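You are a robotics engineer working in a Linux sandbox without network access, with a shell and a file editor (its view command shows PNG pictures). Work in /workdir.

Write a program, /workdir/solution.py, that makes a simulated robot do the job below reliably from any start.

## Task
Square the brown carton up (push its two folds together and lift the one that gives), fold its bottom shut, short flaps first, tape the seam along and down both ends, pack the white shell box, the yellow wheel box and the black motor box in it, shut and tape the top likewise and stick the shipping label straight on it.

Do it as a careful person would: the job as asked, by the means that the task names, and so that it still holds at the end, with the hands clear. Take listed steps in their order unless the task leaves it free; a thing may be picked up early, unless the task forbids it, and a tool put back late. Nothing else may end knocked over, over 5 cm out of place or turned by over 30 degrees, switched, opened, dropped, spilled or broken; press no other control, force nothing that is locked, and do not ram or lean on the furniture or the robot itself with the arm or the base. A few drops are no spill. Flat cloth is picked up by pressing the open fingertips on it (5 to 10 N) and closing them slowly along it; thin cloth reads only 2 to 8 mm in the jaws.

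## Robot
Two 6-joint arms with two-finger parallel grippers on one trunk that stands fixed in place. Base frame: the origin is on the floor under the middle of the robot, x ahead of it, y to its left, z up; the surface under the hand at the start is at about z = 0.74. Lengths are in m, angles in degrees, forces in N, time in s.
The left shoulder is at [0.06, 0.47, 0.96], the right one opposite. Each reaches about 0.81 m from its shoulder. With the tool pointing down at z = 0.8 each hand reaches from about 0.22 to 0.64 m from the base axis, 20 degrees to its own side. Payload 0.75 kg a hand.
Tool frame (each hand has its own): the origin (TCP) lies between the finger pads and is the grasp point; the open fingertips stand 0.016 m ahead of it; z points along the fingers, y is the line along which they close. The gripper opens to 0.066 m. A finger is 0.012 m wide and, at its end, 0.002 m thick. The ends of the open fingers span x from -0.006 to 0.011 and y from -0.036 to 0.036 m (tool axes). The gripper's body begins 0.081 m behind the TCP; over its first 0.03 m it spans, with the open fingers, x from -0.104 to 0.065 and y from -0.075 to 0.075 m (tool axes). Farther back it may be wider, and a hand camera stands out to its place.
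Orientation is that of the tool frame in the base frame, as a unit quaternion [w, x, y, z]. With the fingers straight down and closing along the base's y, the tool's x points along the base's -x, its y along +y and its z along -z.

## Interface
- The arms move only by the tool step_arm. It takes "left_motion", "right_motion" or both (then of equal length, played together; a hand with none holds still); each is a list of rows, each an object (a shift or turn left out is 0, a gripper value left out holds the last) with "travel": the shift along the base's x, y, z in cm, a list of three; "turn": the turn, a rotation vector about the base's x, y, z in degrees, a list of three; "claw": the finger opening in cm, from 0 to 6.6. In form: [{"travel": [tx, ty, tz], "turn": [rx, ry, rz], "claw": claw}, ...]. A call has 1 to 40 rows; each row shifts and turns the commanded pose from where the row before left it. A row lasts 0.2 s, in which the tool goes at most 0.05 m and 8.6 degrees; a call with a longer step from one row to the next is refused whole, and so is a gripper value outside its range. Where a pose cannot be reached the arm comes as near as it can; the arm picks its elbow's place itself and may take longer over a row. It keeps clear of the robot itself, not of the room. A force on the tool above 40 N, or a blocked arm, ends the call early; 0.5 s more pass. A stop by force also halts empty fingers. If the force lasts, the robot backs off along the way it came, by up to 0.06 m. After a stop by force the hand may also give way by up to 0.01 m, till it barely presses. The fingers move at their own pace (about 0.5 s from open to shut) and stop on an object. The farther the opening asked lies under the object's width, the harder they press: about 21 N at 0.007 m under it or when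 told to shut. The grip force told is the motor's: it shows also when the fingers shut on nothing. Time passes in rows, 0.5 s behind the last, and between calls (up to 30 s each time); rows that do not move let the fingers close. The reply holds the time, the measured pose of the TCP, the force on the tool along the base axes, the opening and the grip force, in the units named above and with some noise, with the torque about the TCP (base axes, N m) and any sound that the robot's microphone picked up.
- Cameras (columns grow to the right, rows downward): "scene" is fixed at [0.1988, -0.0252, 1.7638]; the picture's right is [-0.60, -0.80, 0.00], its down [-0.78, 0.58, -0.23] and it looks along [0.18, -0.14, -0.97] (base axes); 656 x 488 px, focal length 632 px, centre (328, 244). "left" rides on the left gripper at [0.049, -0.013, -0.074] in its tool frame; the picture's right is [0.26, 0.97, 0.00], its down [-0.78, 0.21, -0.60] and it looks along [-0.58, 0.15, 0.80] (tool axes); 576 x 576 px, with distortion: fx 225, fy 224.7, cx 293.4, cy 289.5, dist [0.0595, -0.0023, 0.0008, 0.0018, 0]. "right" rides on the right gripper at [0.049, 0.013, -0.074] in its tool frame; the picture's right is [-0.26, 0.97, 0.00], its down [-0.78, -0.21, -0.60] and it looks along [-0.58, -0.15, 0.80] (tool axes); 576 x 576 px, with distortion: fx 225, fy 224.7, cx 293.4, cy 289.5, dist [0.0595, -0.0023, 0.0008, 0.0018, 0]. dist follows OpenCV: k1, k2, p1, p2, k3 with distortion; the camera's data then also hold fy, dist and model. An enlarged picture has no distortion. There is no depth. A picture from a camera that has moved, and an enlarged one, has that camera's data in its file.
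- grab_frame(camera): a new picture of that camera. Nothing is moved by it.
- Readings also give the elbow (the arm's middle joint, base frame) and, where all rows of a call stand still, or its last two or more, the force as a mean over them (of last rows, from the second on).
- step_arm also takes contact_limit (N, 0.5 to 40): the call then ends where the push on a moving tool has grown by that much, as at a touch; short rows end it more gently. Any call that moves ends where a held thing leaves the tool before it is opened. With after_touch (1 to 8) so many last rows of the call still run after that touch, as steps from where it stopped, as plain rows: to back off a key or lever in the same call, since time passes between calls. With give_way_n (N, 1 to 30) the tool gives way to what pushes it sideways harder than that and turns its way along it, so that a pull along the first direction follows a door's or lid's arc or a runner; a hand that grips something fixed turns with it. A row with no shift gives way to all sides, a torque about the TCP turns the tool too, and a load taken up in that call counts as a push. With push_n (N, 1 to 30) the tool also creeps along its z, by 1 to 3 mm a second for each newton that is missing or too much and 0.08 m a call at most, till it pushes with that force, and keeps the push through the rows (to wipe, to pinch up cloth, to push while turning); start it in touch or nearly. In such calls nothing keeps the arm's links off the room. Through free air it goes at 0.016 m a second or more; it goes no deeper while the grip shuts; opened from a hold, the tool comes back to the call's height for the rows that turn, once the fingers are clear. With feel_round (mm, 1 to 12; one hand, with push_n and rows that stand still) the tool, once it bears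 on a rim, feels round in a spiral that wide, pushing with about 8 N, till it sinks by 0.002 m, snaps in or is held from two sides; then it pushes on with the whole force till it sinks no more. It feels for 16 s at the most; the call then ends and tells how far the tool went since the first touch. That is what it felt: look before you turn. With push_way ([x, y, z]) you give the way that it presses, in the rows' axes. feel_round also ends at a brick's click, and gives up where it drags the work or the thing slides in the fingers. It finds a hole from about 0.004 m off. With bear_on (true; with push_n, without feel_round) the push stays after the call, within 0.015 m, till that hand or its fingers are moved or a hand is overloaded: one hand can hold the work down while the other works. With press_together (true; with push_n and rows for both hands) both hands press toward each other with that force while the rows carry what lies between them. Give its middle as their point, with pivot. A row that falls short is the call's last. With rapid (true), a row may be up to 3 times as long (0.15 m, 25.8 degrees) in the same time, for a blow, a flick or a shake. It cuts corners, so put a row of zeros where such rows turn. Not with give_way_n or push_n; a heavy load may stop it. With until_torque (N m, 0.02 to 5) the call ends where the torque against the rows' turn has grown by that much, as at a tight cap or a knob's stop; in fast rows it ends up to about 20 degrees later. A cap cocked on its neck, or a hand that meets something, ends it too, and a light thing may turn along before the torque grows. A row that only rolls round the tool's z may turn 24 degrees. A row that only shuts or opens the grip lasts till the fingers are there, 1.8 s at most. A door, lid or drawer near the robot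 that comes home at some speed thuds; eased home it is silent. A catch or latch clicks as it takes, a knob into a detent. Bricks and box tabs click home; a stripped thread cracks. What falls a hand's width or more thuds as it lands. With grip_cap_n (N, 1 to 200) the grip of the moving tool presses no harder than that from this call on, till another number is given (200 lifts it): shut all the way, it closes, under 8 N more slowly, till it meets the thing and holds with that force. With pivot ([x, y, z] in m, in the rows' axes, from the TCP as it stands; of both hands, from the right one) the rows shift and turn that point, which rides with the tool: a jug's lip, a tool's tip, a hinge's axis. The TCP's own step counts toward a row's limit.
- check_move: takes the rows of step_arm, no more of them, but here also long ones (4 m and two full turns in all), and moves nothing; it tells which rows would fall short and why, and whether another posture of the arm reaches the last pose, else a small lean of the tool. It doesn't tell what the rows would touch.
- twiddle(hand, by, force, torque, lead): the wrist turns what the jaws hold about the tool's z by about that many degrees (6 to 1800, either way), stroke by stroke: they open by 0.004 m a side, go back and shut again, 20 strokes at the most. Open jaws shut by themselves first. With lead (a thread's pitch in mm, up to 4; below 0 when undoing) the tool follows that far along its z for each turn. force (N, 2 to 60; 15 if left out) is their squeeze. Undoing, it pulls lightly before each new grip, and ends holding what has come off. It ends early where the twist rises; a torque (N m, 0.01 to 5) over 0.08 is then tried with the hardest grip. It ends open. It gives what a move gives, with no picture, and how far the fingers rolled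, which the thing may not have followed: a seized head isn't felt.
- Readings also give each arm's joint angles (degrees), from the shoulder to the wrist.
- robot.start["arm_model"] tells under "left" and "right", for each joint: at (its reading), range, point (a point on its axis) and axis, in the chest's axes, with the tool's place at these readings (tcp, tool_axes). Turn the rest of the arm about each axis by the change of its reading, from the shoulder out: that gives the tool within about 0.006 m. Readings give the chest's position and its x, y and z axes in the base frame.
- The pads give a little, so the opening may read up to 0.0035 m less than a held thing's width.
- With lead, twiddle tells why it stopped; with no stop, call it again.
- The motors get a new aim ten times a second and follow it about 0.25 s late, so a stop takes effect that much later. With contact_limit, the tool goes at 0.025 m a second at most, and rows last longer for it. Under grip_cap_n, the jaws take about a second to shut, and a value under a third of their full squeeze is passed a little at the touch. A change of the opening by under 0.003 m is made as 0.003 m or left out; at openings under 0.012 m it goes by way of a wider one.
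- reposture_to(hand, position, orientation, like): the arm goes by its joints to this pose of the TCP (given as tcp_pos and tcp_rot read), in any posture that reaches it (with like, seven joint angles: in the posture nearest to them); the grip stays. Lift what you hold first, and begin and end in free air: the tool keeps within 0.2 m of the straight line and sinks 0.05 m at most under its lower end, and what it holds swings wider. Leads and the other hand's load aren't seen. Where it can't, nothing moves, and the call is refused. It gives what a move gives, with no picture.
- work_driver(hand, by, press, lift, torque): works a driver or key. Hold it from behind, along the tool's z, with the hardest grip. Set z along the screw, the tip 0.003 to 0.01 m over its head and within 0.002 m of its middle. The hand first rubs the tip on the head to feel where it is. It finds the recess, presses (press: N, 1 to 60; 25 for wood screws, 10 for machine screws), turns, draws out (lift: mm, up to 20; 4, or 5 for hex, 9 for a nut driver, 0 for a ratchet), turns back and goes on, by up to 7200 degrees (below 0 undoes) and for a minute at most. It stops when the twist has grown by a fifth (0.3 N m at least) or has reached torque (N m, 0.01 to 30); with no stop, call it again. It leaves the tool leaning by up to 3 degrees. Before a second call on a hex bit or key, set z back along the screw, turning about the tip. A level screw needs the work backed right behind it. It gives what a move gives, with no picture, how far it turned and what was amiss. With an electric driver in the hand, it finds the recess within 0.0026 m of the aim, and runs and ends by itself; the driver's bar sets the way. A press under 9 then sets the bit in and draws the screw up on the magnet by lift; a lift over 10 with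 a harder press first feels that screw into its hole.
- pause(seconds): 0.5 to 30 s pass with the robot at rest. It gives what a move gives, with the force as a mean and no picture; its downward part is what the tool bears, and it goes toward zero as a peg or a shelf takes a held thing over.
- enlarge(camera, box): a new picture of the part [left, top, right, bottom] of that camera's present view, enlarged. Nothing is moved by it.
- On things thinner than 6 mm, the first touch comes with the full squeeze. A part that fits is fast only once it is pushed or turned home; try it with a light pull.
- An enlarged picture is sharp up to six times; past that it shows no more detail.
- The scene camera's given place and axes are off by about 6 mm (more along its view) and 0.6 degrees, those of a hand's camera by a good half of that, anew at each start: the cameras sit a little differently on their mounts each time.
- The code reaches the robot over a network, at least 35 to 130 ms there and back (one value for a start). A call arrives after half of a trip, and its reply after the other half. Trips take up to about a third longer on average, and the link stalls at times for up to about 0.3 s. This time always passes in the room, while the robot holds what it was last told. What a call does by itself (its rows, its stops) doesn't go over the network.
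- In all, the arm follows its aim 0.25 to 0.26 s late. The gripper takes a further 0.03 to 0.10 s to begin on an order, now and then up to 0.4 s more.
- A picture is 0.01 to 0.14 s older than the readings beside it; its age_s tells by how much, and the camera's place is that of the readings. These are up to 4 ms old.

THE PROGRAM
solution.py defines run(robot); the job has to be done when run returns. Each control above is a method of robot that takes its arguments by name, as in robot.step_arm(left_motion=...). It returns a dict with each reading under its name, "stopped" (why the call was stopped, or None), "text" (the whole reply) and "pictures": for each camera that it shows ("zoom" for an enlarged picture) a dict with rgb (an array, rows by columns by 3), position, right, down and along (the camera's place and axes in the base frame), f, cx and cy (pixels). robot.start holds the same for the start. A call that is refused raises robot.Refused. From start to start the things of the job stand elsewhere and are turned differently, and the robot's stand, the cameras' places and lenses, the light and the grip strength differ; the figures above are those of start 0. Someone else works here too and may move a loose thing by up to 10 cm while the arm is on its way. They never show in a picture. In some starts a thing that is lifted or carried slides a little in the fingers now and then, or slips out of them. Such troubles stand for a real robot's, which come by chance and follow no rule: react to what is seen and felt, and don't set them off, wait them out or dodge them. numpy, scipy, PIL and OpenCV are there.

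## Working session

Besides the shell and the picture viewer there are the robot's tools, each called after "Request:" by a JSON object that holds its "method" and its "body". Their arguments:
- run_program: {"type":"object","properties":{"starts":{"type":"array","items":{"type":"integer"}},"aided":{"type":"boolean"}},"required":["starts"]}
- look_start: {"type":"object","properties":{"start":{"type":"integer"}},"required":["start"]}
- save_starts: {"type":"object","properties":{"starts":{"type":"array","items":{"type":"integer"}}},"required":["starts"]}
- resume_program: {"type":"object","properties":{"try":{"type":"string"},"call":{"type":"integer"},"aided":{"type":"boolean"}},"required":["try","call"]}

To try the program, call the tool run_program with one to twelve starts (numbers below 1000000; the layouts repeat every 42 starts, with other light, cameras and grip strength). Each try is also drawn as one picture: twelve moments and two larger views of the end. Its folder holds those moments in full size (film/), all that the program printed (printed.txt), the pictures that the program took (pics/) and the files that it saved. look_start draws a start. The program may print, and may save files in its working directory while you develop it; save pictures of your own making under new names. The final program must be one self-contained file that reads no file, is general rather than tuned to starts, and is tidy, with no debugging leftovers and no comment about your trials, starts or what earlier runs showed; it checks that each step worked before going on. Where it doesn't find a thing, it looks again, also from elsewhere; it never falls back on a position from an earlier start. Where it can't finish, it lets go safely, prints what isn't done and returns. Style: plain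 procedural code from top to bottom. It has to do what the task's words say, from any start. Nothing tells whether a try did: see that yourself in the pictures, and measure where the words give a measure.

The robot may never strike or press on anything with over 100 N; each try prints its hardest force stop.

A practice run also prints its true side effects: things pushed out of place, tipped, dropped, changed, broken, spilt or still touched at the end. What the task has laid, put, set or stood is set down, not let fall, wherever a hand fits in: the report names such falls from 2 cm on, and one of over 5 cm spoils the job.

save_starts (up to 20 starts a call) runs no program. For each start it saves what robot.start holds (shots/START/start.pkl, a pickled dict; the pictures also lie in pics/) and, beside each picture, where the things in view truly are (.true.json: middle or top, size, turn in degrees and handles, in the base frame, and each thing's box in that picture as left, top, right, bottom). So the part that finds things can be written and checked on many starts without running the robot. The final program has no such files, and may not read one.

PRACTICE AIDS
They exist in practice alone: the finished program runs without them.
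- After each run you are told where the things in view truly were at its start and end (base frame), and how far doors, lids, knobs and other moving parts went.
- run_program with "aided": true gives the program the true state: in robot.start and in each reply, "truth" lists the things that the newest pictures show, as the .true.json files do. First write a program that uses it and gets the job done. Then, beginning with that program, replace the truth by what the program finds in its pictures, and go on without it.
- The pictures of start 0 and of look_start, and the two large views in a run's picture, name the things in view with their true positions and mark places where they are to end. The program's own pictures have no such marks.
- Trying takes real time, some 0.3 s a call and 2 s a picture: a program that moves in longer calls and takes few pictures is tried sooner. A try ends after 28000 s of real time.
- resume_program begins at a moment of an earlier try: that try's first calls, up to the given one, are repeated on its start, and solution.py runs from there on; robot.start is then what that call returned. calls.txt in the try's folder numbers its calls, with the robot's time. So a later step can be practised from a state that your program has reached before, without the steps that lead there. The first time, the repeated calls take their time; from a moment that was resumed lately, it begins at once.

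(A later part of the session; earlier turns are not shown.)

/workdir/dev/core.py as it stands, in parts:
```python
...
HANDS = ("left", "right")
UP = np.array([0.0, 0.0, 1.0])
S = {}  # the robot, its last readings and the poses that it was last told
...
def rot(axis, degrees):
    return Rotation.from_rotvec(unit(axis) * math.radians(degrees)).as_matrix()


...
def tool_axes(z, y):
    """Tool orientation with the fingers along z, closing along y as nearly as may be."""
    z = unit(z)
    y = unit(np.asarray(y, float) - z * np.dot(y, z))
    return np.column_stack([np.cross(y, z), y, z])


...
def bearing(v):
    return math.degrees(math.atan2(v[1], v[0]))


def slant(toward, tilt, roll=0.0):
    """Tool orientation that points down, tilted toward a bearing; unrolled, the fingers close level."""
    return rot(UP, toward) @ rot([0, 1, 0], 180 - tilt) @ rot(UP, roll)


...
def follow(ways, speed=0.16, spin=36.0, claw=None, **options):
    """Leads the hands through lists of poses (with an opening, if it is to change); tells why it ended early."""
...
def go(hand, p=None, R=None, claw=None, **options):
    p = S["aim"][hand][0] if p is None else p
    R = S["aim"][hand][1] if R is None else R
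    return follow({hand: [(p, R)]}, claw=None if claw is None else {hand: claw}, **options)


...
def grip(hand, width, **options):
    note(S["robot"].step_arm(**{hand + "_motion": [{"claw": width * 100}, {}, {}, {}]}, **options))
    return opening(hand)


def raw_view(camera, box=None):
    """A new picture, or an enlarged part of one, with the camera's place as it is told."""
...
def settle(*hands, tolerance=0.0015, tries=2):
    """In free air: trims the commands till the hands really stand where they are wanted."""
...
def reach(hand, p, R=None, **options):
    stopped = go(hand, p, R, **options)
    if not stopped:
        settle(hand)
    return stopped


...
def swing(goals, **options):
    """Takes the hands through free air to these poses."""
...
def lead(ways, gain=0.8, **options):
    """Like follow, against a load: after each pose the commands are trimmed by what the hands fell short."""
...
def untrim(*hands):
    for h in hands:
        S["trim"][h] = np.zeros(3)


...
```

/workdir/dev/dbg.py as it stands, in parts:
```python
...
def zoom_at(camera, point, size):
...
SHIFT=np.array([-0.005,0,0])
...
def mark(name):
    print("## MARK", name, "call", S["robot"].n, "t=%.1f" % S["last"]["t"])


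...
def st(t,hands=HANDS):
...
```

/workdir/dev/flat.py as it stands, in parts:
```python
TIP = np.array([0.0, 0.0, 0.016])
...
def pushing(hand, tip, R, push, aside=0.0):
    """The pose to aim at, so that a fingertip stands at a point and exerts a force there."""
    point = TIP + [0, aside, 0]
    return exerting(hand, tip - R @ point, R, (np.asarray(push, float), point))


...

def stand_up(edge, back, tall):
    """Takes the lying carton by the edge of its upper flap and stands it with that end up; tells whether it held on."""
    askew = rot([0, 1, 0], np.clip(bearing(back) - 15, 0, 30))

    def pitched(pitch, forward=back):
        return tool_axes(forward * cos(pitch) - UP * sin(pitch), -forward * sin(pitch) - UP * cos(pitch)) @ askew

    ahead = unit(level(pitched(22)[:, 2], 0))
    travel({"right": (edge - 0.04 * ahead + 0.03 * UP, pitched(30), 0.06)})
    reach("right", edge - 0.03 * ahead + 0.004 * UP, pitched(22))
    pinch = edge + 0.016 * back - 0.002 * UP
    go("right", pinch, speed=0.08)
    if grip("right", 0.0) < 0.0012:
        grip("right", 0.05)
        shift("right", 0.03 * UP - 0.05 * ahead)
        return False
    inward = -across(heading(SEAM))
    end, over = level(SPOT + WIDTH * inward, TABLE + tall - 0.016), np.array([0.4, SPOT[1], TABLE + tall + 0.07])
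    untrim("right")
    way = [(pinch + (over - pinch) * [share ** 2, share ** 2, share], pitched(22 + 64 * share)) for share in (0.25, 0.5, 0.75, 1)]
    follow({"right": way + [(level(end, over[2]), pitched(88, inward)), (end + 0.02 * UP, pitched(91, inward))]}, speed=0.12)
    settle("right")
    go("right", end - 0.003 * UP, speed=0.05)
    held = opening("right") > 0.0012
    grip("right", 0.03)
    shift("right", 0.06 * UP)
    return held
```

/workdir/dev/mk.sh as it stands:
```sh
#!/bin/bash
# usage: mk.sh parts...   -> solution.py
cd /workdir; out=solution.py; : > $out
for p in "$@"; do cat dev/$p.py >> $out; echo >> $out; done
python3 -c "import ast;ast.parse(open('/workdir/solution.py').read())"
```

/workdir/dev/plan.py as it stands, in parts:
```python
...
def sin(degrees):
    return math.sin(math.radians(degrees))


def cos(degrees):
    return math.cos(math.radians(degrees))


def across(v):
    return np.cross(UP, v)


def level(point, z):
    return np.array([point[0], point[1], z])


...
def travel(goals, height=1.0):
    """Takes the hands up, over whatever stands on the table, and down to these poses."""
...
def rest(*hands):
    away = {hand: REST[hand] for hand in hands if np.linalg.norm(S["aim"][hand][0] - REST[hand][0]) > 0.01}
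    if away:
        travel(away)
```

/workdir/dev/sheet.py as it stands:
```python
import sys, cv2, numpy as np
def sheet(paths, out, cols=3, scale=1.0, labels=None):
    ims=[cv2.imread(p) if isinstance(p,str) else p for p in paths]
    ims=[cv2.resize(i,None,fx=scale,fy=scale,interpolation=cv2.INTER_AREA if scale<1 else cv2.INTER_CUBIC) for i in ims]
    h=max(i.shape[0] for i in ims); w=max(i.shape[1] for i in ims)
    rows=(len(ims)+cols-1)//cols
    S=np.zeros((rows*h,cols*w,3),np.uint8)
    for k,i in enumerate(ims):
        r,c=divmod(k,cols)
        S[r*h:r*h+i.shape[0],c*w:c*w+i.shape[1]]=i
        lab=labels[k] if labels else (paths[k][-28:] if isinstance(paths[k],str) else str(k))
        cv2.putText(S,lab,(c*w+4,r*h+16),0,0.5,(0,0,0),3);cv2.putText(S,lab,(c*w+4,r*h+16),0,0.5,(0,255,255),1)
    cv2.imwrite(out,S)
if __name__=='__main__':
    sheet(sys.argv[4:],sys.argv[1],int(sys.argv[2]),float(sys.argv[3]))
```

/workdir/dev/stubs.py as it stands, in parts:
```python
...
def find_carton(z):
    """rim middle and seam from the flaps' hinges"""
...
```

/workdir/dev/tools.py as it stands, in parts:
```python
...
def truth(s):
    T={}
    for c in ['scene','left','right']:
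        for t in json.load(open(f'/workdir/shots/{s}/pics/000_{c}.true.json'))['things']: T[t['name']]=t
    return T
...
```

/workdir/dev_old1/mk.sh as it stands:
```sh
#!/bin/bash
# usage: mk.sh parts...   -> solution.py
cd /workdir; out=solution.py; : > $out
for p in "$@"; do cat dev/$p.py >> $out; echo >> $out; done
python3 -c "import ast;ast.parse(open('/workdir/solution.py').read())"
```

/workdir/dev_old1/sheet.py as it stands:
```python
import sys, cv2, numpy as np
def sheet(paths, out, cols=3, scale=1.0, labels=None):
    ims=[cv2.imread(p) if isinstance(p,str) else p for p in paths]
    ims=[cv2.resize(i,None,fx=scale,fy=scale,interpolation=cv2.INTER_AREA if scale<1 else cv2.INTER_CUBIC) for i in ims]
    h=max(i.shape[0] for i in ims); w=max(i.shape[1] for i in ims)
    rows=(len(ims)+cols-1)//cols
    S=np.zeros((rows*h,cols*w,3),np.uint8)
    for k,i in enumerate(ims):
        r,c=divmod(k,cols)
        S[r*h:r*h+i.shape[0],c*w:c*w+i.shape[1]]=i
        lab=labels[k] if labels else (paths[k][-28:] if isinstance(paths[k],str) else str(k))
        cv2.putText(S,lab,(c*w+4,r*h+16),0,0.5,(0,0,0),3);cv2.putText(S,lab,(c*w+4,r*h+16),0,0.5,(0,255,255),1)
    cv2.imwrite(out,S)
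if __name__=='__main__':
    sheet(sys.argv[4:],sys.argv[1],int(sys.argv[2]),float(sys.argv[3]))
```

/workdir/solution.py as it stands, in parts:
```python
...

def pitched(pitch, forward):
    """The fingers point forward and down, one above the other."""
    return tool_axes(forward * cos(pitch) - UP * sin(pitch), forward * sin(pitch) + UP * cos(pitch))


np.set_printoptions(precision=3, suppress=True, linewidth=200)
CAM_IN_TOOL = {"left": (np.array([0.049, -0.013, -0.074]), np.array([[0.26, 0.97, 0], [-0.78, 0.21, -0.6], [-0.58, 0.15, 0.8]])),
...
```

```bash
cd /workdir && cat dev/dry.py; python3 - <<'E'
import sys; sys.path.insert(0,'dev')
from tools import *
for s in range(42):
    T=truth(s); f=lambda n: "%.2f,%.2f,%4.0f"%(*T[n]["centre"][:2],T[n]["yaw"]) if n in T else "      -      "
    print(s,f("brown carton"),"|",f("red tape gun"),"|",f("label feeder"),"|",f("white shell box"),"|",f("yellow wheel box"),"|",f("black motor box"))
print(sorted(T))
E
```

```text
import sys,types,pickle,json
import numpy as np
src="".join(open('/workdir/dev/%s.py'%p).read() for p in "core kin plan close cal boxes flat tape flip pack".split())
exec(src)
np.set_printoptions(precision=3,suppress=True,linewidth=200)
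REC=[]; WID=[]; TAG=[""]
def rec(h,place):
    S["aim"][h]=place[:2]; REC.append((TAG[0],h,np.array(place[0]),place[1])); WID.append(place[2] if len(place)>2 else None)
def follow(ways,**k):
    for h,w in ways.items():
        for place in w: rec(h,place)
def swing(goals,*a,**k):
    for h,g in goals.items(): rec(h,g)
travel=swing; lead=follow
def settle(*a,**k): pass
def flipped(h): return False
def pose(h): return S["aim"][h]
def mark(*a): pass
def gl(*a): pass
def see_gun(): pass
def grip(*a,**k): return 0.02
def reset():
    REC.clear(); WID.clear(); S["aim"]=dict(REST); S["trim"]={h:np.zeros(3) for h in HANDS}
    S["gun"]=(np.array([-0.017,-0.002,-0.039]),np.array([[cos(46),0,sin(46)],[0,-1,0],[sin(46),0,-cos(46)]]))
def margin(h,p,R):
    q=solve_arm(h,p,R)
    span=np.linalg.norm(p-HAND_LENGTH*R[:,2]-SHOULDER[h])
    if q is None: return (0.6-span)*1000,"span"
    m=np.minimum(q-RANGES[:,0],RANGES[:,1]-q)
    return min(((0.6-span)*1000,"span"),(m.min()*2,"j%d"%(m.argmin()+1)),((q[4]-10)*2,"bend"))
def closing(rim,X):
    TAG[0]="crease"; crease_short_flaps(rim,X); TAG[0]="catch"; catch_short_flaps(rim,X)
    for h in ("right","left"):
        TAG[0]="out"; draw_out(h,rim,X); TAG[0]="long"; fold_long_flap(h,rim,X)
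    TAG[0]="tape"; lay_tape(rim,X)
def report():
    W={}
    for i,(t,h,p,R) in enumerate(REC):
        m=margin(h,p,R); k=t+h[0]
        if t=="tape" and h=="right": k+="F" if (p-rim)@X>0 else "N"
        if k not in W or m[0]<W[k][0]: W[k]=(*m,i)
    return W
def reach(h,p,R=None,**k): rec(h,(p,S["aim"][h][1] if R is None else R))
go=reach
def shift(h,by,**k): rec(h,(S["aim"][h][0]+by,S["aim"][h][1]))
def opening(h): return 0.003
def pause(s): pass
def way_of(h):
    out=[]; w=0.066
    for (t,hh,p,R),x in zip(REC,WID):
        if hh==h: w=w if x is None else x; out.append((p,R,w))
    return out
def check(h,things=()):
    way=way_of(h); worst=(999,""); prev=None; jump=0; rm=(1,0)
    for k,(a,b) in enumerate(zip(way,way[1:])):
        rm=min(rm,(room(b,things),k+1))
        for s in np.linspace(0,1,8):
            p,R=between(a,b,s); q=solve_arm(h,p,R); worst=min(worst,(*margin(h,p,R),k))
            if q is not None:
                if prev is not None: jump=max(jump,np.abs(q-prev).max())
                prev=q
    return "%4.0f%-4s@%d j%3.0f room %.3f@%d"%(*worst,jump,*rm)
def cloud(place,n=7): return place[0]+np.vstack([filled(b,n) for b in hand_bodies(place[2])])@place[1].T
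def apart():
    from scipy.spatial import cKDTree
    return min((round(cKDTree(cloud(a)).query(cloud(b))[0].min(),3),k) for k,(a,b) in enumerate(zip(way_of("left"),way_of("right"))))
if __name__=="__main__":
  for z in (0.917,0.841):
    for x,y,b in [(0.37,-0.13,-42),(0.368,-0.148,-46),(0.39,-0.13,-42),(0.35,-0.13,-42),(0.37,-0.105,-42),(0.37,-0.155,-42),(0.37,-0.13,-48),(0.37,-0.13,-36),(0.396,-0.082,-38)]:
        reset(); rim=np.array([x,y,z]); X=heading(b); closing(rim,X)
        print(z,x,y,b," ".join("%s %.0f%s"%(k,v[0],"" if v[1]=="span" else v[1]) for k,v in report().items() if v[0]<50))
0 0.36,-0.19, -67 | 0.39,-0.55,   7 | 0.50,0.14, -82 | 0.28,0.02,-160 | 0.32,0.12,   4 | 0.33,0.19, -32
1 0.42,-0.15, -91 |       -       | 0.57,0.18, -86 | 0.48,0.03,  -6 | 0.30,0.15, -90 | 0.42,0.27, -38
2 0.36,-0.22, -95 | 0.44,-0.60,   7 | 0.57,0.12, -91 | 0.46,-0.05,-176 | 0.32,-0.01,-122 | 0.43,0.10, 174
3 0.37,-0.12, -95 |       -       | 0.52,0.16, -92 | 0.29,0.13, -87 | 0.39,0.13, -79 | 0.41,0.28,  31
4 0.44,-0.08, -98 |       -       | 0.58,0.23, -90 | 0.43,0.10,  12 | 0.38,0.21,   3 | 0.36,0.28, 162
5 0.45,-0.07, -71 |       -       | 0.62,0.21, -89 | 0.39,0.13, -28 | 0.48,0.25, 143 | 0.36,0.29, 179
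6 0.40,-0.06, -90 |       -       | 0.56,0.26, -86 | 0.40,0.14,   0 | 0.42,0.26,-145 | 0.31,0.23,  74
7 0.31,-0.12, -86 |       -       | 0.50,0.20,-102 | 0.34,0.07,   6 | 0.30,0.18, -28 | 0.48,0.03, -54
8 0.28,-0.02, -86 |       -       | 0.52,0.30, -81 | 0.38,0.16, -15 | 0.39,0.28,  78 | 0.26,0.28, 158
9 0.46,-0.08, -95 |       -       | 0.57,0.21, -96 | 0.41,0.11,  -3 | 0.28,0.27,-107 | 0.42,0.25,  49
10 0.40,-0.25, -75 |       -       |       -       | 0.40,-0.02, 140 | 0.41,0.12, -44 | 0.54,-0.06, 160
11 0.43,-0.11, -90 |       -       | 0.55,0.20, -90 | 0.38,0.06, 167 | 0.35,0.15,  -4 | 0.35,0.26,  74
12 0.38,-0.13, -73 | 0.44,-0.50,   7 | 0.54,0.13,-101 | 0.36,0.04,   0 | 0.40,0.18,  62 | 0.26,0.24,-179
13 0.33,-0.15, -73 | 0.44,-0.50,   7 | 0.57,0.09,-102 | 0.34,0.07,  -8 | 0.33,0.21,  46 | 0.44,0.28, 114
14 0.39,-0.12, -58 |       -       | 0.56,0.18, -80 | 0.39,0.09,-177 | 0.31,0.21, 171 | 0.26,0.08,  85
15 0.29,-0.20, -81 | 0.39,-0.55,   7 | 0.49,0.16, -82 | 0.44,-0.01, -23 | 0.26,0.02,-168 | 0.28,0.17, -52
16 0.34,-0.25, -65 | 0.44,-0.60,   7 | 0.51,0.10, -89 | 0.48,-0.04, -12 | 0.31,0.05,  -8 | 0.38,0.13, 121
17 0.38,-0.06, -90 |       -       | 0.50,0.24, -90 | 0.43,0.10, 179 | 0.31,0.17, 163 | 0.28,0.34,-175
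18 0.39,-0.21, -68 | 0.39,-0.55,   7 | 0.47,0.15, -78 | 0.47,-0.00,   0 | 0.31,0.07,  26 | 0.28,0.19, 110
19 0.42,-0.21, -97 |       -       | 0.51,0.11, -83 | 0.41,-0.02,  -8 | 0.26,-0.03,  23 | 0.33,0.10,-133
20 0.47,-0.07, -90 | 0.44,-0.45,   7 |       -       | 0.36,0.33,   2 | 0.45,0.12,   3 | 0.57,0.14,  54
21 0.41,-0.09, -78 |       -       | 0.50,0.24, -95 | 0.46,0.12,-174 | 0.38,0.25,-106 | 0.23,0.21,  52
22       -       |       -       | 0.60,0.14, -90 | 0.39,0.03,   9 | 0.45,0.13,  81 | 0.36,0.23,  -4
23 0.45,-0.15, -78 |       -       | 0.54,0.20,-101 | 0.53,0.02,-177 | 0.37,0.08, -34 | 0.35,0.26,  -5
24 0.48,-0.20, -72 |       -       | 0.57,0.11, -86 | 0.45,-0.01,  11 | 0.36,0.07, 180 | 0.44,0.15,   7
25 0.41,-0.08, -85 |       -       | 0.44,0.23, -95 | 0.29,0.09,  -4 | 0.27,0.21, -74 | 0.33,0.34,  81
26 0.42,-0.08, -77 |       -       | 0.50,0.24, -70 | 0.48,0.11,  -9 | 0.30,0.10, 115 | 0.34,0.22, -21
27 0.46,-0.06, -86 |       -       | 0.52,0.31, -88 | 0.49,0.14, -29 | 0.30,0.13, 106 | 0.40,0.26, -70
28 0.37,-0.05,-104 |       -       | 0.52,0.26, -95 | 0.29,0.13,   0 | 0.29,0.21,-178 | 0.52,0.09,  -5
29 0.48,-0.16, -87 | 0.49,-0.55,   7 | 0.61,0.15, -87 | 0.56,0.02,   0 | 0.45,0.15,   3 | 0.33,0.10, -61
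30 0.39,-0.15, -74 |       -       | 0.56,0.21, -95 | 0.48,0.09, 167 | 0.42,0.21, 130 | 0.29,0.21, -42
31 0.34,-0.06,-103 | 0.39,-0.40,   7 | 0.50,0.28, -83 | 0.51,0.13,  -6 | 0.31,0.25, -10 | 0.27,0.34, -62
32 0.42,-0.04, -67 | 0.49,-0.40,   7 | 0.55,0.31, -84 | 0.56,0.17,  21 | 0.35,0.16, 122 | 0.37,0.30, -63
33 0.39,-0.20, -82 | 0.39,-0.55,   7 | 0.46,0.12, -80 | 0.36,-0.02,-167 | 0.23,-0.00,  93 | 0.32,0.17, 109
34 0.39,-0.04, -63 | 0.44,-0.40,   7 | 0.55,0.29, -90 | 0.45,0.16,  -6 | 0.33,0.18,  96 | 0.44,0.26,-144
35 0.49,-0.17, -86 |       -       | 0.62,0.14, -84 | 0.47,-0.01,  -7 | 0.40,0.07, 172 | 0.48,0.16, 173
36 0.42,-0.09, -85 |       -       | 0.61,0.24,-106 | 0.47,0.07, 179 | 0.41,0.17,-157 | 0.40,0.27,  76
37 0.39,-0.10, -81 | 0.44,-0.45,   7 |       -       | 0.35,0.11, -28 | 0.38,0.23, 159 | 0.57,0.06, -66
38       -       | 0.44,-0.60,   7 | 0.55,0.10, -92 | 0.37,-0.02,   0 | 0.33,0.05, 178 | 0.28,0.19,-110
39 0.43,-0.11, -90 | 0.44,-0.50,   7 | 0.55,0.20, -90 | 0.32,0.05, 177 | 0.35,0.15,  -4 | 0.44,0.26,-163
40 0.43,-0.06, -90 |       -       | 0.55,0.24, -90 | 0.30,0.14, 121 | 0.41,0.30, -87 | 0.43,0.10, 163
41 0.47,-0.03, -79 |       -       | 0.58,0.31, -81 | 0.49,0.17,-160 | 0.35,0.17,  75 | 0.40,0.31,-112
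['black motor box', 'brown carton', 'brown carton back bottom flap', 'brown carton back top flap', 'brown carton back wall', 'brown carton front bottom flap', 'brown carton front top flap', 'brown carton inside', 'brown carton left bottom flap', 'brown carton left top flap', 'brown carton left wall', 'label feeder', 'red tote', 'shipping label', 'white shell box', 'yellow wheel box']
```

```bash
cd /workdir && cat > dev/label.py <<'E'


LABEL = np.array([0.09, 0.06, 0.0])
PINCH = 0.011  # how much of the label's length the fingers take


def take_label(label):
    """Pinches the end of the label that stands out of the feeder, and peels it off."""
    ahead = label["axes"][:, 0]
    R = pitched(25, ahead)
    p = label["centre"] - (LABEL[0] / 2 - PINCH) * ahead - R @ TIP
    reach("left", p - 0.025 * ahead, R)
    go("left", p, speed=0.05)
    settle("left")
    grip("left", 0.0)
    follow({"left": [(p - back * ahead + up * UP, R) for back, up in ((0.003, 0.012), (0.012, 0.03), (0.025, 0.05), (0.04, 0.07))]},
           speed=0.03)


def lay_label(middle, seam, askew):
    """Lowers the hanging label onto the carton, far end first, and lets go once the other hand holds it down."""
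    def at(x, z, pitch):
        R = pitched(pitch, rot(UP, -askew) @ seam)
        return middle + x * seam + z * UP - R @ TIP, R

    travel({"left": at(-0.022, 0.07, 25)}, middle[2] + 0.09)
    lead({"left": [at(-0.022, 0.045, 25), at(-0.028, 0.03, 27), at(-0.033, 0.015, 32), at(-0.035, 0.005, 36)]}, speed=0.03)
    travel({"right": (*smoothing(middle, seam, 0.02, 0, 0.03), 0.0)}, middle[2] + 0.1)
    follow({"right": [smoothing(middle, seam, 0.02, 0, 0.003), smoothing(middle, seam, 0.02, 0)]}, speed=0.04)
    grip("left", 0.008)
    follow({"left": [at(-0.052, 0.011, 36), at(-0.08, 0.06, 30)]}, speed=0.04)


def smoothing(middle, seam, x, aside, up=0.0):
    """The right hand with the smooth edge of its fingertips over the label, or pressing on it."""
    R = slant(bearing(-seam) - 25, 25)
    return pushing("right", middle + x * seam + aside * across(seam) + (up + 0.002) * UP, R, (0 if up else -7) * UP)


def smooth_label(middle, seam):
    """Strokes the label down from its middle toward both ends."""
    for aside in (0, 0.02, -0.02):
        for end in (-0.04, 0.04):
            follow({"right": [smoothing(middle, seam, 0, aside, 0.012), smoothing(middle, seam, 0, aside),
                              smoothing(middle, seam, end, aside), smoothing(middle, seam, end, aside, 0.012)]}, speed=0.05)
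E
python3 - <<'E'
import re
s=open('/workdir/dev/flat.py').read()
old=s[s.index("def stand_up"):]
new='''def pitched(pitch, forward):
    """The fingers point forward and down, one above the other."""
    return tool_axes(forward * cos(pitch) - UP * sin(pitch), forward * sin(pitch) + UP * cos(pitch))


'''+old.replace('''    def pitched(pitch, forward=back):
        return tool_axes(forward * cos(pitch) - UP * sin(pitch), -forward * sin(pitch) - UP * cos(pitch)) @ askew
''','''    def tipped(pitch, forward=back):
        return pitched(pitch, forward) @ rot(UP, 180) @ askew
''').replace("pitched(22","tipped(22").replace("pitched(30","tipped(30").replace("pitched(88","tipped(88").replace("pitched(91","tipped(91")
open('/workdir/dev/flat.py','w').write(s.replace(old,new))
E
cat > dev/x.py <<'E'
RESUME=527
def lab(tag,point,size=0.16,cam="right"):
    zoom_at(cam,point,size); t=[t for t in S["truth"] if t["name"]=="shipping label"]
    rim,X=S["frame"]; L=np.column_stack([X,across(X),UP])
    print(tag,t and (((t[0]["centre"]+SHIFT-rim)@L*1000).round(),round(t[0]["yaw"]+90-bearing(X),1),t[0]["tilt"],t[0]["foot_top_z"]))
def body():
    rim,X=find_carton(0.841); S["frame"]=rim,X; U=across(X); mid=level(rim+0.04*U,0.8445)
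    untrim("left")
    lay_label(mid,X,0); lab("laid",mid,cam="left"); find_carton(0.841); mark("laid")
    smooth_label(mid,X); st("sm")
    swing({"right":(mid-0.17*U+0.03*X+0.06*UP,slant(bearing(U),42),0.066)}); lab("end",mid,0.25); find_carton(0.841)
    rest(*HANDS); raw_view("scene")
    for t in S["truth"]:
        if "carton" in t["name"] or "tape" in t["name"]: print(t["name"],t.get("size"))
E
bash dev/mk.sh core kin plan close cal boxes flat tape flip pack label dbg gundbg stubs drv x
```

```text
(no output)
```

Request:
{"method": "resume_program", "body": {"try": "093", "call": 527, "aided": true}}

```text
refused: try: one of 083_start2, 084_start2, 085_start2, 086_start2, 087_start2, 088_start2, 089_start2, 090_start2, 091_start2, 092_start2, 093_start2, 094_start2
```

Request:
{"method": "resume_program", "body": {"try": "093_start2", "call": 527, "aided": true}}

```text
start 2: the program ran to its end; ended at 935 s after 28 calls; force stops 0; side effects: parcel label is still touched; picture: runs/095_start2/film.png
truly, at the start (base frame, m): brown carton middle [0.361, -0.221, 0.742], turned -95.0 degrees; white shell box middle [0.459, -0.053, 0.774], turned -176.0 degrees; brown carton inside top [0.317, -0.217, 0.818], turned -95.0 degrees; yellow wheel box middle [0.319, -0.005, 0.755], turned -122.0 degrees; black motor box middle [0.43, 0.104, 0.758], turned 174.0 degrees; shipping label middle [0.535, 0.117, 0.815], turned -91.0 degrees; brown carton back top flap middle [0.435, -0.379, 0.751], turned to 0.0 degrees (shut 90.0, open 0.0); brown carton back wall middle [0.347, -0.37, 0.751], turned to 178.0 degrees (shut 90.0, open 0.0); brown carton back bottom flap middle [0.259, -0.362, 0.751], turned to 0.0 degrees (shut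 90.0, open 0.0); brown carton front top flap middle [0.45, -0.23, 0.742], turned to 0.0 degrees (shut 90.0, open 0.0); brown carton left top flap middle [0.449, -0.194, 0.748], turned to 0.0 degrees (shut 90.0, open 0.0); red tape gun middle [0.439, -0.599, 0.769], turned 7.0 degrees; brown carton left wall middle [0.365, -0.186, 0.748], turned to 2.0 degrees (shut 90.0, open 0.0); brown carton left bottom flap middle [0.28, -0.178, 0.748], turned to 0.0 degrees (shut 90.0, open 0.0); label feeder middle [0.573, 0.116, 0.777], turned -91.0 degrees; brown carton front bottom flap middle [0.273, -0.213, 0.742], turned to 0.0 degrees (shut 90.0, open 0.0)
truly, at the end (base frame, m): brown carton middle [0.419, -0.066, 0.792], turned -44.0 degrees; shipping label middle [0.27, 0.424, 1.049], turned 0.0 degrees; red tote middle [0.425, 0.37, 0.754], turned -90.0 degrees; brown carton back top flap middle [0.337, -0.148, 0.843], turned to 89.9 degrees (shut 90.0, open 0.0); brown carton right top flap middle [0.418, -0.171, 0.839], turned to 90.0 degrees (shut 90.0, open 0.0); brown carton back wall middle [0.311, -0.175, 0.792], turned to 89.3 degrees (shut 90.0, open 0.0); brown carton right wall middle [0.445, -0.198, 0.792], turned to 90.7 degrees (shut 90.0, open 0.0); red tape gun middle [0.448, -0.592, 0.769], turned 6.0 degrees; brown carton front top flap middle [0.392, -0.093, 0.843], turned to 90.3 degrees (shut 90.0, open 0.0); brown carton left top flap middle [0.311, -0.07, 0.839], turned to 90.0 degrees (shut 90.0, open 0.0)
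truly, parts that move: brown carton back top flap turns from 90 (shut) to 0 (open) degrees: 0 at the start, 0 to 90.1 on the way, 89.9 at the end; brown carton back wall turns from 90 (shut) to 0 (open) degrees: 178 at the start, 89.3 to 178 on the way, 89.3 at the end; brown carton back bottom flap turns from 90 (shut) to 0 (open) degrees: 0 at the start, 0 to 0 on the way, 0 at the end; brown carton front top flap turns from 90 (shut) to 0 (open) degrees: 0 at the start, 0 to 90.3 on the way, 90.3 at the end; brown carton left top flap turns from 90 (shut) to 0 (open) degrees: 0 at the start, 0 to 90 on the way, 90 at the end; brown carton left wall turns from 90 (shut) to 0 (open) degrees: 2 at the start, 2 to 90.7 on the way, 90.7 at the end; brown carton left bottom flap turns from 90 (shut) to 0 (open) degrees: 0 at the start, 0 to 0 on the way, 0 at the end; brown carton front bottom flap turns from 90 (shut) to 0 (open) degrees: 0 at the start, 0 to 90 on the way, 90 at the end
restored 094 call 528
   carton 0.356 -0.128 z=0.841 brg -43.0 b=90 f=90 l=90 r=90 th [90.7, 90.7] spread 0.0040
laid (array([-94.,  91.,  44.]), 90.0, 31, [0.865, 0.904])
   carton 0.357 -0.129 z=0.841 brg -43.0 b=90 f=90 l=90 r=90 th [90.7, 90.7] spread 0.0040
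## MARK laid call 542 t=900.8
sm        l e=[-2  3 -7] F=[ 0 -3 -3] r e=[ 1 -1 -6] F=[ 0  0 -4] | c=0.414,-0.066,0.792 y=-44 t=90 lw=91 fb=90
end (array([-87.,  88.,  44.]), 76.0, 32, [0.862, 0.908])
   carton 0.360 -0.120 z=0.841 brg -43.8 b=90 f=90 l=90 r=90 th [90.7, 90.7] spread 0.0040
brown carton [0.22, 0.101, 0.004]
brown carton back top flap None
brown carton right top flap None
brown carton back wall None
brown carton right wall None
red tape gun [0.307, 0.125, 0.058]
brown carton front top flap None
brown carton left top flap None
## END call 555
```

```bash
cd /workdir && ls runs/095*/film runs/095*/pics | head -60; cat runs/095*/calls.txt | tail -30; cat runs/094*/printed.txt
```

```text
runs/095_start2/film:
00_880s.png
01_880s.png
02_880s.png
03_880s.png
04_901s.png
05_901s.png
06_927s.png
07_927s.png
08_935s.png
09_935s.png
10_935s.png
11_935s.png

runs/095_start2/pics:
593_zoom.json
593_zoom.png
594_scene.json
594_scene.png
607_zoom.json
607_zoom.png
608_scene.json
608_scene.png
617_zoom.json
617_zoom.png
618_scene.json
618_scene.png
621_scene.json
621_scene.png
526 880.1 s step_arm
527 880.2 s enlarge
528 880.5 s grab_frame
529 883.4 s step_arm
530 884.2 s step_arm
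531 885.0 s step_arm
532 886.7 s step_arm
533 888.0 s step_arm
534 889.2 s step_arm
535 890.2 s step_arm
536 893.3 s step_arm
537 894.1 s step_arm
538 896.1 s step_arm
539 898.2 s step_arm
540 900.8 s step_arm
541 900.9 s enlarge
542 901.1 s grab_frame
543 904.6 s step_arm
544 908.0 s step_arm
545 911.7 s step_arm
546 915.2 s step_arm
547 919.0 s step_arm
548 922.5 s step_arm
549 926.3 s step_arm
550 927.2 s step_arm
551 927.3 s enlarge
552 927.5 s grab_frame
553 933.4 s step_arm
554 934.3 s step_arm
555 934.6 s grab_frame
restored 093 call 527
   carton 0.356 -0.128 z=0.841 brg -43.0 b=90 f=90 l=90 r=90 th [90.7, 90.7] spread 0.0040
over tip [-27.  40.  64.] o 0.0002 (array([ 1., 32., 41.]), -0.0, 32, [0.858, 0.905])
z 0.045 tip [-26.  41.  49.] o 0.0002 (array([ 3., 34., 26.]), -0.0, 31, [0.844, 0.89])
z 0.030 tip [-34.  41.  33.] o 0.0002 (array([-1., 34., 18.]), -0.0, 18, [0.844, 0.874])
z 0.015 tip [-38.  41.  19.] o 0.0002 (array([-4., 34., 11.]), 1.0, 1, [0.844, 0.86])
z 0.004 tip [-39.  41.  13.] o 0.0004 (array([-5., 33.,  8.]), 1.0, 1, [0.844, 0.853])
## MARK laid call 542 t=893.9
open tip [-39.  41.  12.] o 0.0118 (array([-6., 33.,  5.]), 1.0, 0, [0.844, 0.848])
back tip [-53.  42.  12.] o 0.0120 (array([-15.,  35.,   4.]), 2.0, 0, [0.844, 0.845])
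back tip [-78.  43.  12.] o 0.0120 (array([-26.,  37.,   4.]), 3.0, 0, [0.844, 0.845])
## END call 548
```

```bash
cd /workdir && python3 dev/sheet.py dev/out/a.png 3 0.8 runs/095*/pics/607_zoom.png runs/095*/pics/617_zoom.png runs/095*/film/04* $(ls runs/094*/pics/*zoom.png | sort -V | tail -4 | head -3); grep -A12 -E "^--- 53[3-9]|^--- 540" runs/095*/texts.txt | grep -E "^---|left_tcp_pos|left_ft|left_open|right_tcp_pos"
```

```text
--- 533 step_arm
left_tcp_pos: [0.359, -0.0704, 0.887]
left_ft_force: [0.1, -1.0, 2.0]
left_opening: 0.0002
right_tcp_pos: [0.458, -0.0623, 0.8718]
--- 534 step_arm
left_tcp_pos: [0.3565, -0.0672, 0.8747]
left_ft_force: [-4.0, 5.6, 2.1]
left_opening: 0.0002
right_tcp_pos: [0.4579, -0.0622, 0.8717]
--- 535 step_arm
left_tcp_pos: [0.3563, -0.0656, 0.8666]
left_ft_force: [-3.9, 6.7, 5.1]
left_opening: 0.0002
right_tcp_pos: [0.4578, -0.0622, 0.8716]
--- 536 step_arm
left_tcp_pos: [0.3566, -0.0661, 0.8667]
left_ft_force: [-2.5, 5.1, 4.3]
left_opening: 0.0002
right_tcp_pos: [0.3978, -0.1153, 0.8866]
--- 537 step_arm
left_tcp_pos: [0.357, -0.0664, 0.8668]
left_ft_force: [-2.6, 5.9, 3.6]
left_opening: 0.0002
right_tcp_pos: [0.3965, -0.1147, 0.8847]
--- 538 step_arm
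left_tcp_pos: [0.3574, -0.0664, 0.8666]
left_ft_force: [-2.8, 4.6, 4.6]
left_opening: 0.0002
right_tcp_pos: [0.3947, -0.1144, 0.8559]
--- 539 step_arm
left_tcp_pos: [0.3573, -0.0669, 0.8674]
left_ft_force: [-0.4, -1.1, 0.2]
left_opening: 0.0084
right_tcp_pos: [0.3947, -0.1145, 0.8559]
--- 540 step_arm
left_tcp_pos: [0.3194, -0.0329, 0.9083]
left_ft_force: [2.1, -7.2, -3.0]
left_opening: 0.0084
right_tcp_pos: [0.3946, -0.1145, 0.8559]
```

View /workdir/dev/out/a.png

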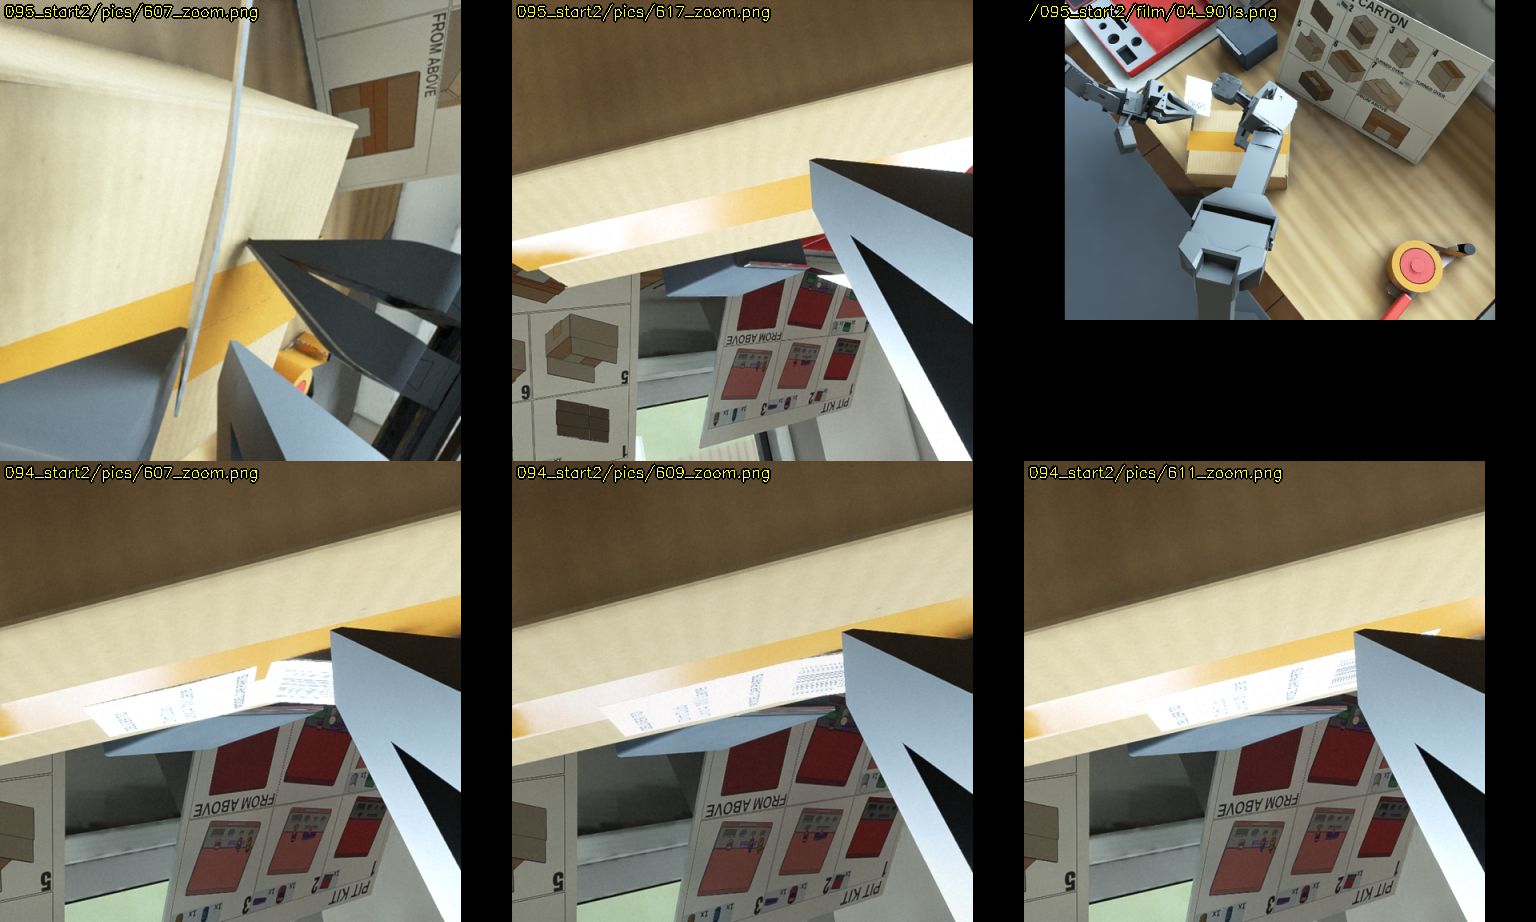

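```bash
cd /workdir && cat > dev/x.py <<'E'
RESUME=527
def lab(tag,point=None,size=0.16,cam="right"):
    if point is not None: zoom_at(cam,point,size)
    t=[t for t in S["truth"] if t["name"]=="shipping label"]
    rim,X=S["frame"]; L=np.column_stack([X,across(X),UP])
    print(tag,t and (((t[0]["centre"]+SHIFT-rim)@L*1000).round(),round(t[0]["yaw"]+90-bearing(X),1),t[0]["tilt"],t[0]["foot_top_z"]))
def body():
    rim,X=find_carton(0.841); S["frame"]=rim,X; U=across(X); mid=level(rim+0.04*U,0.8445)
    untrim("left")
    travel({"right":(mid-0.15*U+0.1*X+0.12*UP,slant(bearing(U)+35,30),0.066)},0.95)
    lay_label(mid,X,0); lab("laid",mid,cam="left"); find_carton(0.841); mark("laid")
    for aside in (0, 0.02, -0.02):
        for end in (-0.04, 0.04):
            follow({"right": [smoothing(mid, X, 0, aside, 0.012), smoothing(mid, X, 0, aside)]},speed=0.05); st("dn")
            follow({"right": [smoothing(mid, X, end, aside)]},speed=0.05); st("end")
            follow({"right": [smoothing(mid, X, end, aside, 0.012)]}, speed=0.05)
    swing({"right":(mid-0.15*U+0.03*X+0.12*UP,slant(bearing(U),32),0.066)}); lab("end",mid,0.25); find_carton(0.841)
    rest(*HANDS); zoom_at("scene",mid,0.3)
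E
bash dev/mk.sh core kin plan close cal boxes flat tape flip pack label dbg gundbg stubs drv x
```

```text
(no output)
```

Request:
{"method": "resume_program", "body": {"try": "093_start2", "call": 527, "aided": true}}

```text
start 2: the program ran to its end; ended at 948 s after 45 calls; force stops 0; side effects: none; picture: runs/096_start2/film.png
truly, at the start (base frame, m): brown carton middle [0.361, -0.221, 0.742], turned -95.0 degrees; white shell box middle [0.459, -0.053, 0.774], turned -176.0 degrees; brown carton inside top [0.317, -0.217, 0.818], turned -95.0 degrees; yellow wheel box middle [0.319, -0.005, 0.755], turned -122.0 degrees; black motor box middle [0.43, 0.104, 0.758], turned 174.0 degrees; shipping label middle [0.535, 0.117, 0.815], turned -91.0 degrees; brown carton back top flap middle [0.435, -0.379, 0.751], turned to 0.0 degrees (shut 90.0, open 0.0); brown carton back wall middle [0.347, -0.37, 0.751], turned to 178.0 degrees (shut 90.0, open 0.0); brown carton back bottom flap middle [0.259, -0.362, 0.751], turned to 0.0 degrees (shut 90.0, open 0.0); brown carton front top flap middle [0.45, -0.23, 0.742], turned to 0.0 degrees (shut 90.0, open 0.0); brown carton left top flap middle [0.449, -0.194, 0.748], turned to 0.0 degrees (shut 90.0, open 0.0); red tape gun middle [0.439, -0.599, 0.769], turned 7.0 degrees; brown carton left wall middle [0.365, -0.186, 0.748], turned to 2.0 degrees (shut 90.0, open 0.0); brown carton left bottom flap middle [0.28, -0.178, 0.748], turned to 0.0 degrees (shut 90.0, open 0.0); label feeder middle [0.573, 0.116, 0.777], turned -91.0 degrees; brown carton front bottom flap middle [0.273, -0.213, 0.742], turned to 0.0 degrees (shut 90.0, open 0.0)
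truly, at the end (base frame, m): brown carton middle [0.422, -0.062, 0.792], turned -43.0 degrees; shipping label middle [0.392, -0.094, 0.846], turned -133.0 degrees; red tote middle [0.425, 0.37, 0.754], turned -90.0 degrees; brown carton back top flap middle [0.342, -0.145, 0.843], turned to 90.0 degrees (shut 90.0, open 0.0); brown carton right top flap middle [0.423, -0.167, 0.839], turned to 90.0 degrees (shut 90.0, open 0.0); brown carton back wall middle [0.316, -0.172, 0.792], turned to 89.3 degrees (shut 90.0, open 0.0); red tape gun middle [0.448, -0.592, 0.769], turned 6.0 degrees; brown carton right wall middle [0.451, -0.193, 0.792], turned to 90.7 degrees (shut 90.0, open 0.0); brown carton front top flap middle [0.396, -0.089, 0.843], turned to 90.3 degrees (shut 90.0, open 0.0); brown carton left top flap middle [0.315, -0.067, 0.839], turned to 90.0 degrees (shut 90.0, open 0.0)
truly, parts that move: brown carton back top flap turns from 90 (shut) to 0 (open) degrees: 0 at the start, 0 to 90.1 on the way, 90 at the end; brown carton back wall turns from 90 (shut) to 0 (open) degrees: 178 at the start, 89.3 to 178 on the way, 89.3 at the end; brown carton back bottom flap turns from 90 (shut) to 0 (open) degrees: 0 at the start, 0 to 0 on the way, 0 at the end; brown carton front top flap turns from 90 (shut) to 0 (open) degrees: 0 at the start, 0 to 90.3 on the way, 90.3 at the end; brown carton left top flap turns from 90 (shut) to 0 (open) degrees: 0 at the start, 0 to 90 on the way, 90 at the end; brown carton left wall turns from 90 (shut) to 0 (open) degrees: 2 at the start, 2 to 90.7 on the way, 90.7 at the end; brown carton left bottom flap turns from 90 (shut) to 0 (open) degrees: 0 at the start, 0 to 0 on the way, 0 at the end; brown carton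 front bottom flap turns from 90 (shut) to 0 (open) degrees: 0 at the start, 0 to 90 on the way, 90 at the end
restored 095 call 528
   carton 0.356 -0.128 z=0.841 brg -43.0 b=90 f=90 l=90 r=90 th [90.7, 90.7] spread 0.0040
laid (array([ 1., 32.,  4.]), -0.0, 0, [0.844, 0.847])
   carton 0.356 -0.128 z=0.841 brg -43.0 b=90 f=90 l=90 r=90 th [90.7, 90.7] spread 0.0040
## MARK laid call 545 t=905.2
dn        l e=[ -2   2 -11] F=[ 3 -6 -3] r e=[ 3  3 12] F=[ 1 -1 19] | c=0.406,-0.070,0.792 y=-42 t=90 lw=91 fb=90
end       l e=[ -2   2 -11] F=[ 2 -5 -3] r e=[ 9 -1 12] F=[8 1 9] | c=0.383,-0.047,0.792 y=-42 t=90 lw=91 fb=90
dn        l e=[ -2   3 -10] F=[ 2 -5 -3] r e=[ 3  1 12] F=[-2 -2 21] | c=0.383,-0.047,0.792 y=-42 t=90 lw=91 fb=90
end       l e=[ -2   3 -10] F=[ 1 -4 -3] r e=[-1  9 12] F=[-8 -1 10] | c=0.408,-0.065,0.792 y=-42 t=90 lw=91 fb=90
dn        l e=[-2  3 -9] F=[ 1 -4 -3] r e=[ 3  2 13] F=[ 1 -3 19] | c=0.410,-0.067,0.792 y=-42 t=90 lw=91 fb=90
end       l e=[-2  3 -9] F=[ 0 -4 -4] r e=[10 -2 13] F=[7 1 8] | c=0.387,-0.043,0.792 y=-41 t=90 lw=91 fb=90
dn        l e=[-2  3 -9] F=[ 1 -3 -3] r e=[ 4  2 13] F=[ 1  0 20] | c=0.387,-0.042,0.792 y=-41 t=90 lw=91 fb=90
end       l e=[-2  3 -8] F=[ 0 -2 -2] r e=[-1  8 13] F=[-8 -1  8] | c=0.413,-0.063,0.792 y=-43 t=90 lw=91 fb=90
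dn        l e=[-2  3 -8] F=[ 1 -3 -2] r e=[ 3  3 11] F=[ 0 -3 19] | c=0.413,-0.063,0.792 y=-43 t=90 lw=91 fb=90
end       l e=[-2  3 -7] F=[ 1 -2 -2] r e=[ 9  0 11] F=[8 2 8] | c=0.390,-0.040,0.792 y=-43 t=90 lw=91 fb=90
dn        l e=[-2  3 -7] F=[ 1 -2 -2] r e=[ 3  1 11] F=[-3 -4 18] | c=0.390,-0.040,0.792 y=-43 t=90 lw=91 fb=90
end       l e=[-2  2 -6] F=[ 2 -4 -1] r e=[-1  8 11] F=[-9  0 10] | c=0.416,-0.059,0.792 y=-43 t=90 lw=91 fb=90
end (array([-0., 46.,  5.]), -0.0, 0, [0.844, 0.847])
   carton 0.364 -0.117 z=0.841 brg -43.0 b=90 f=90 l=90 r=90 th [90.7, 90.7] spread 0.0040
## END call 572
```

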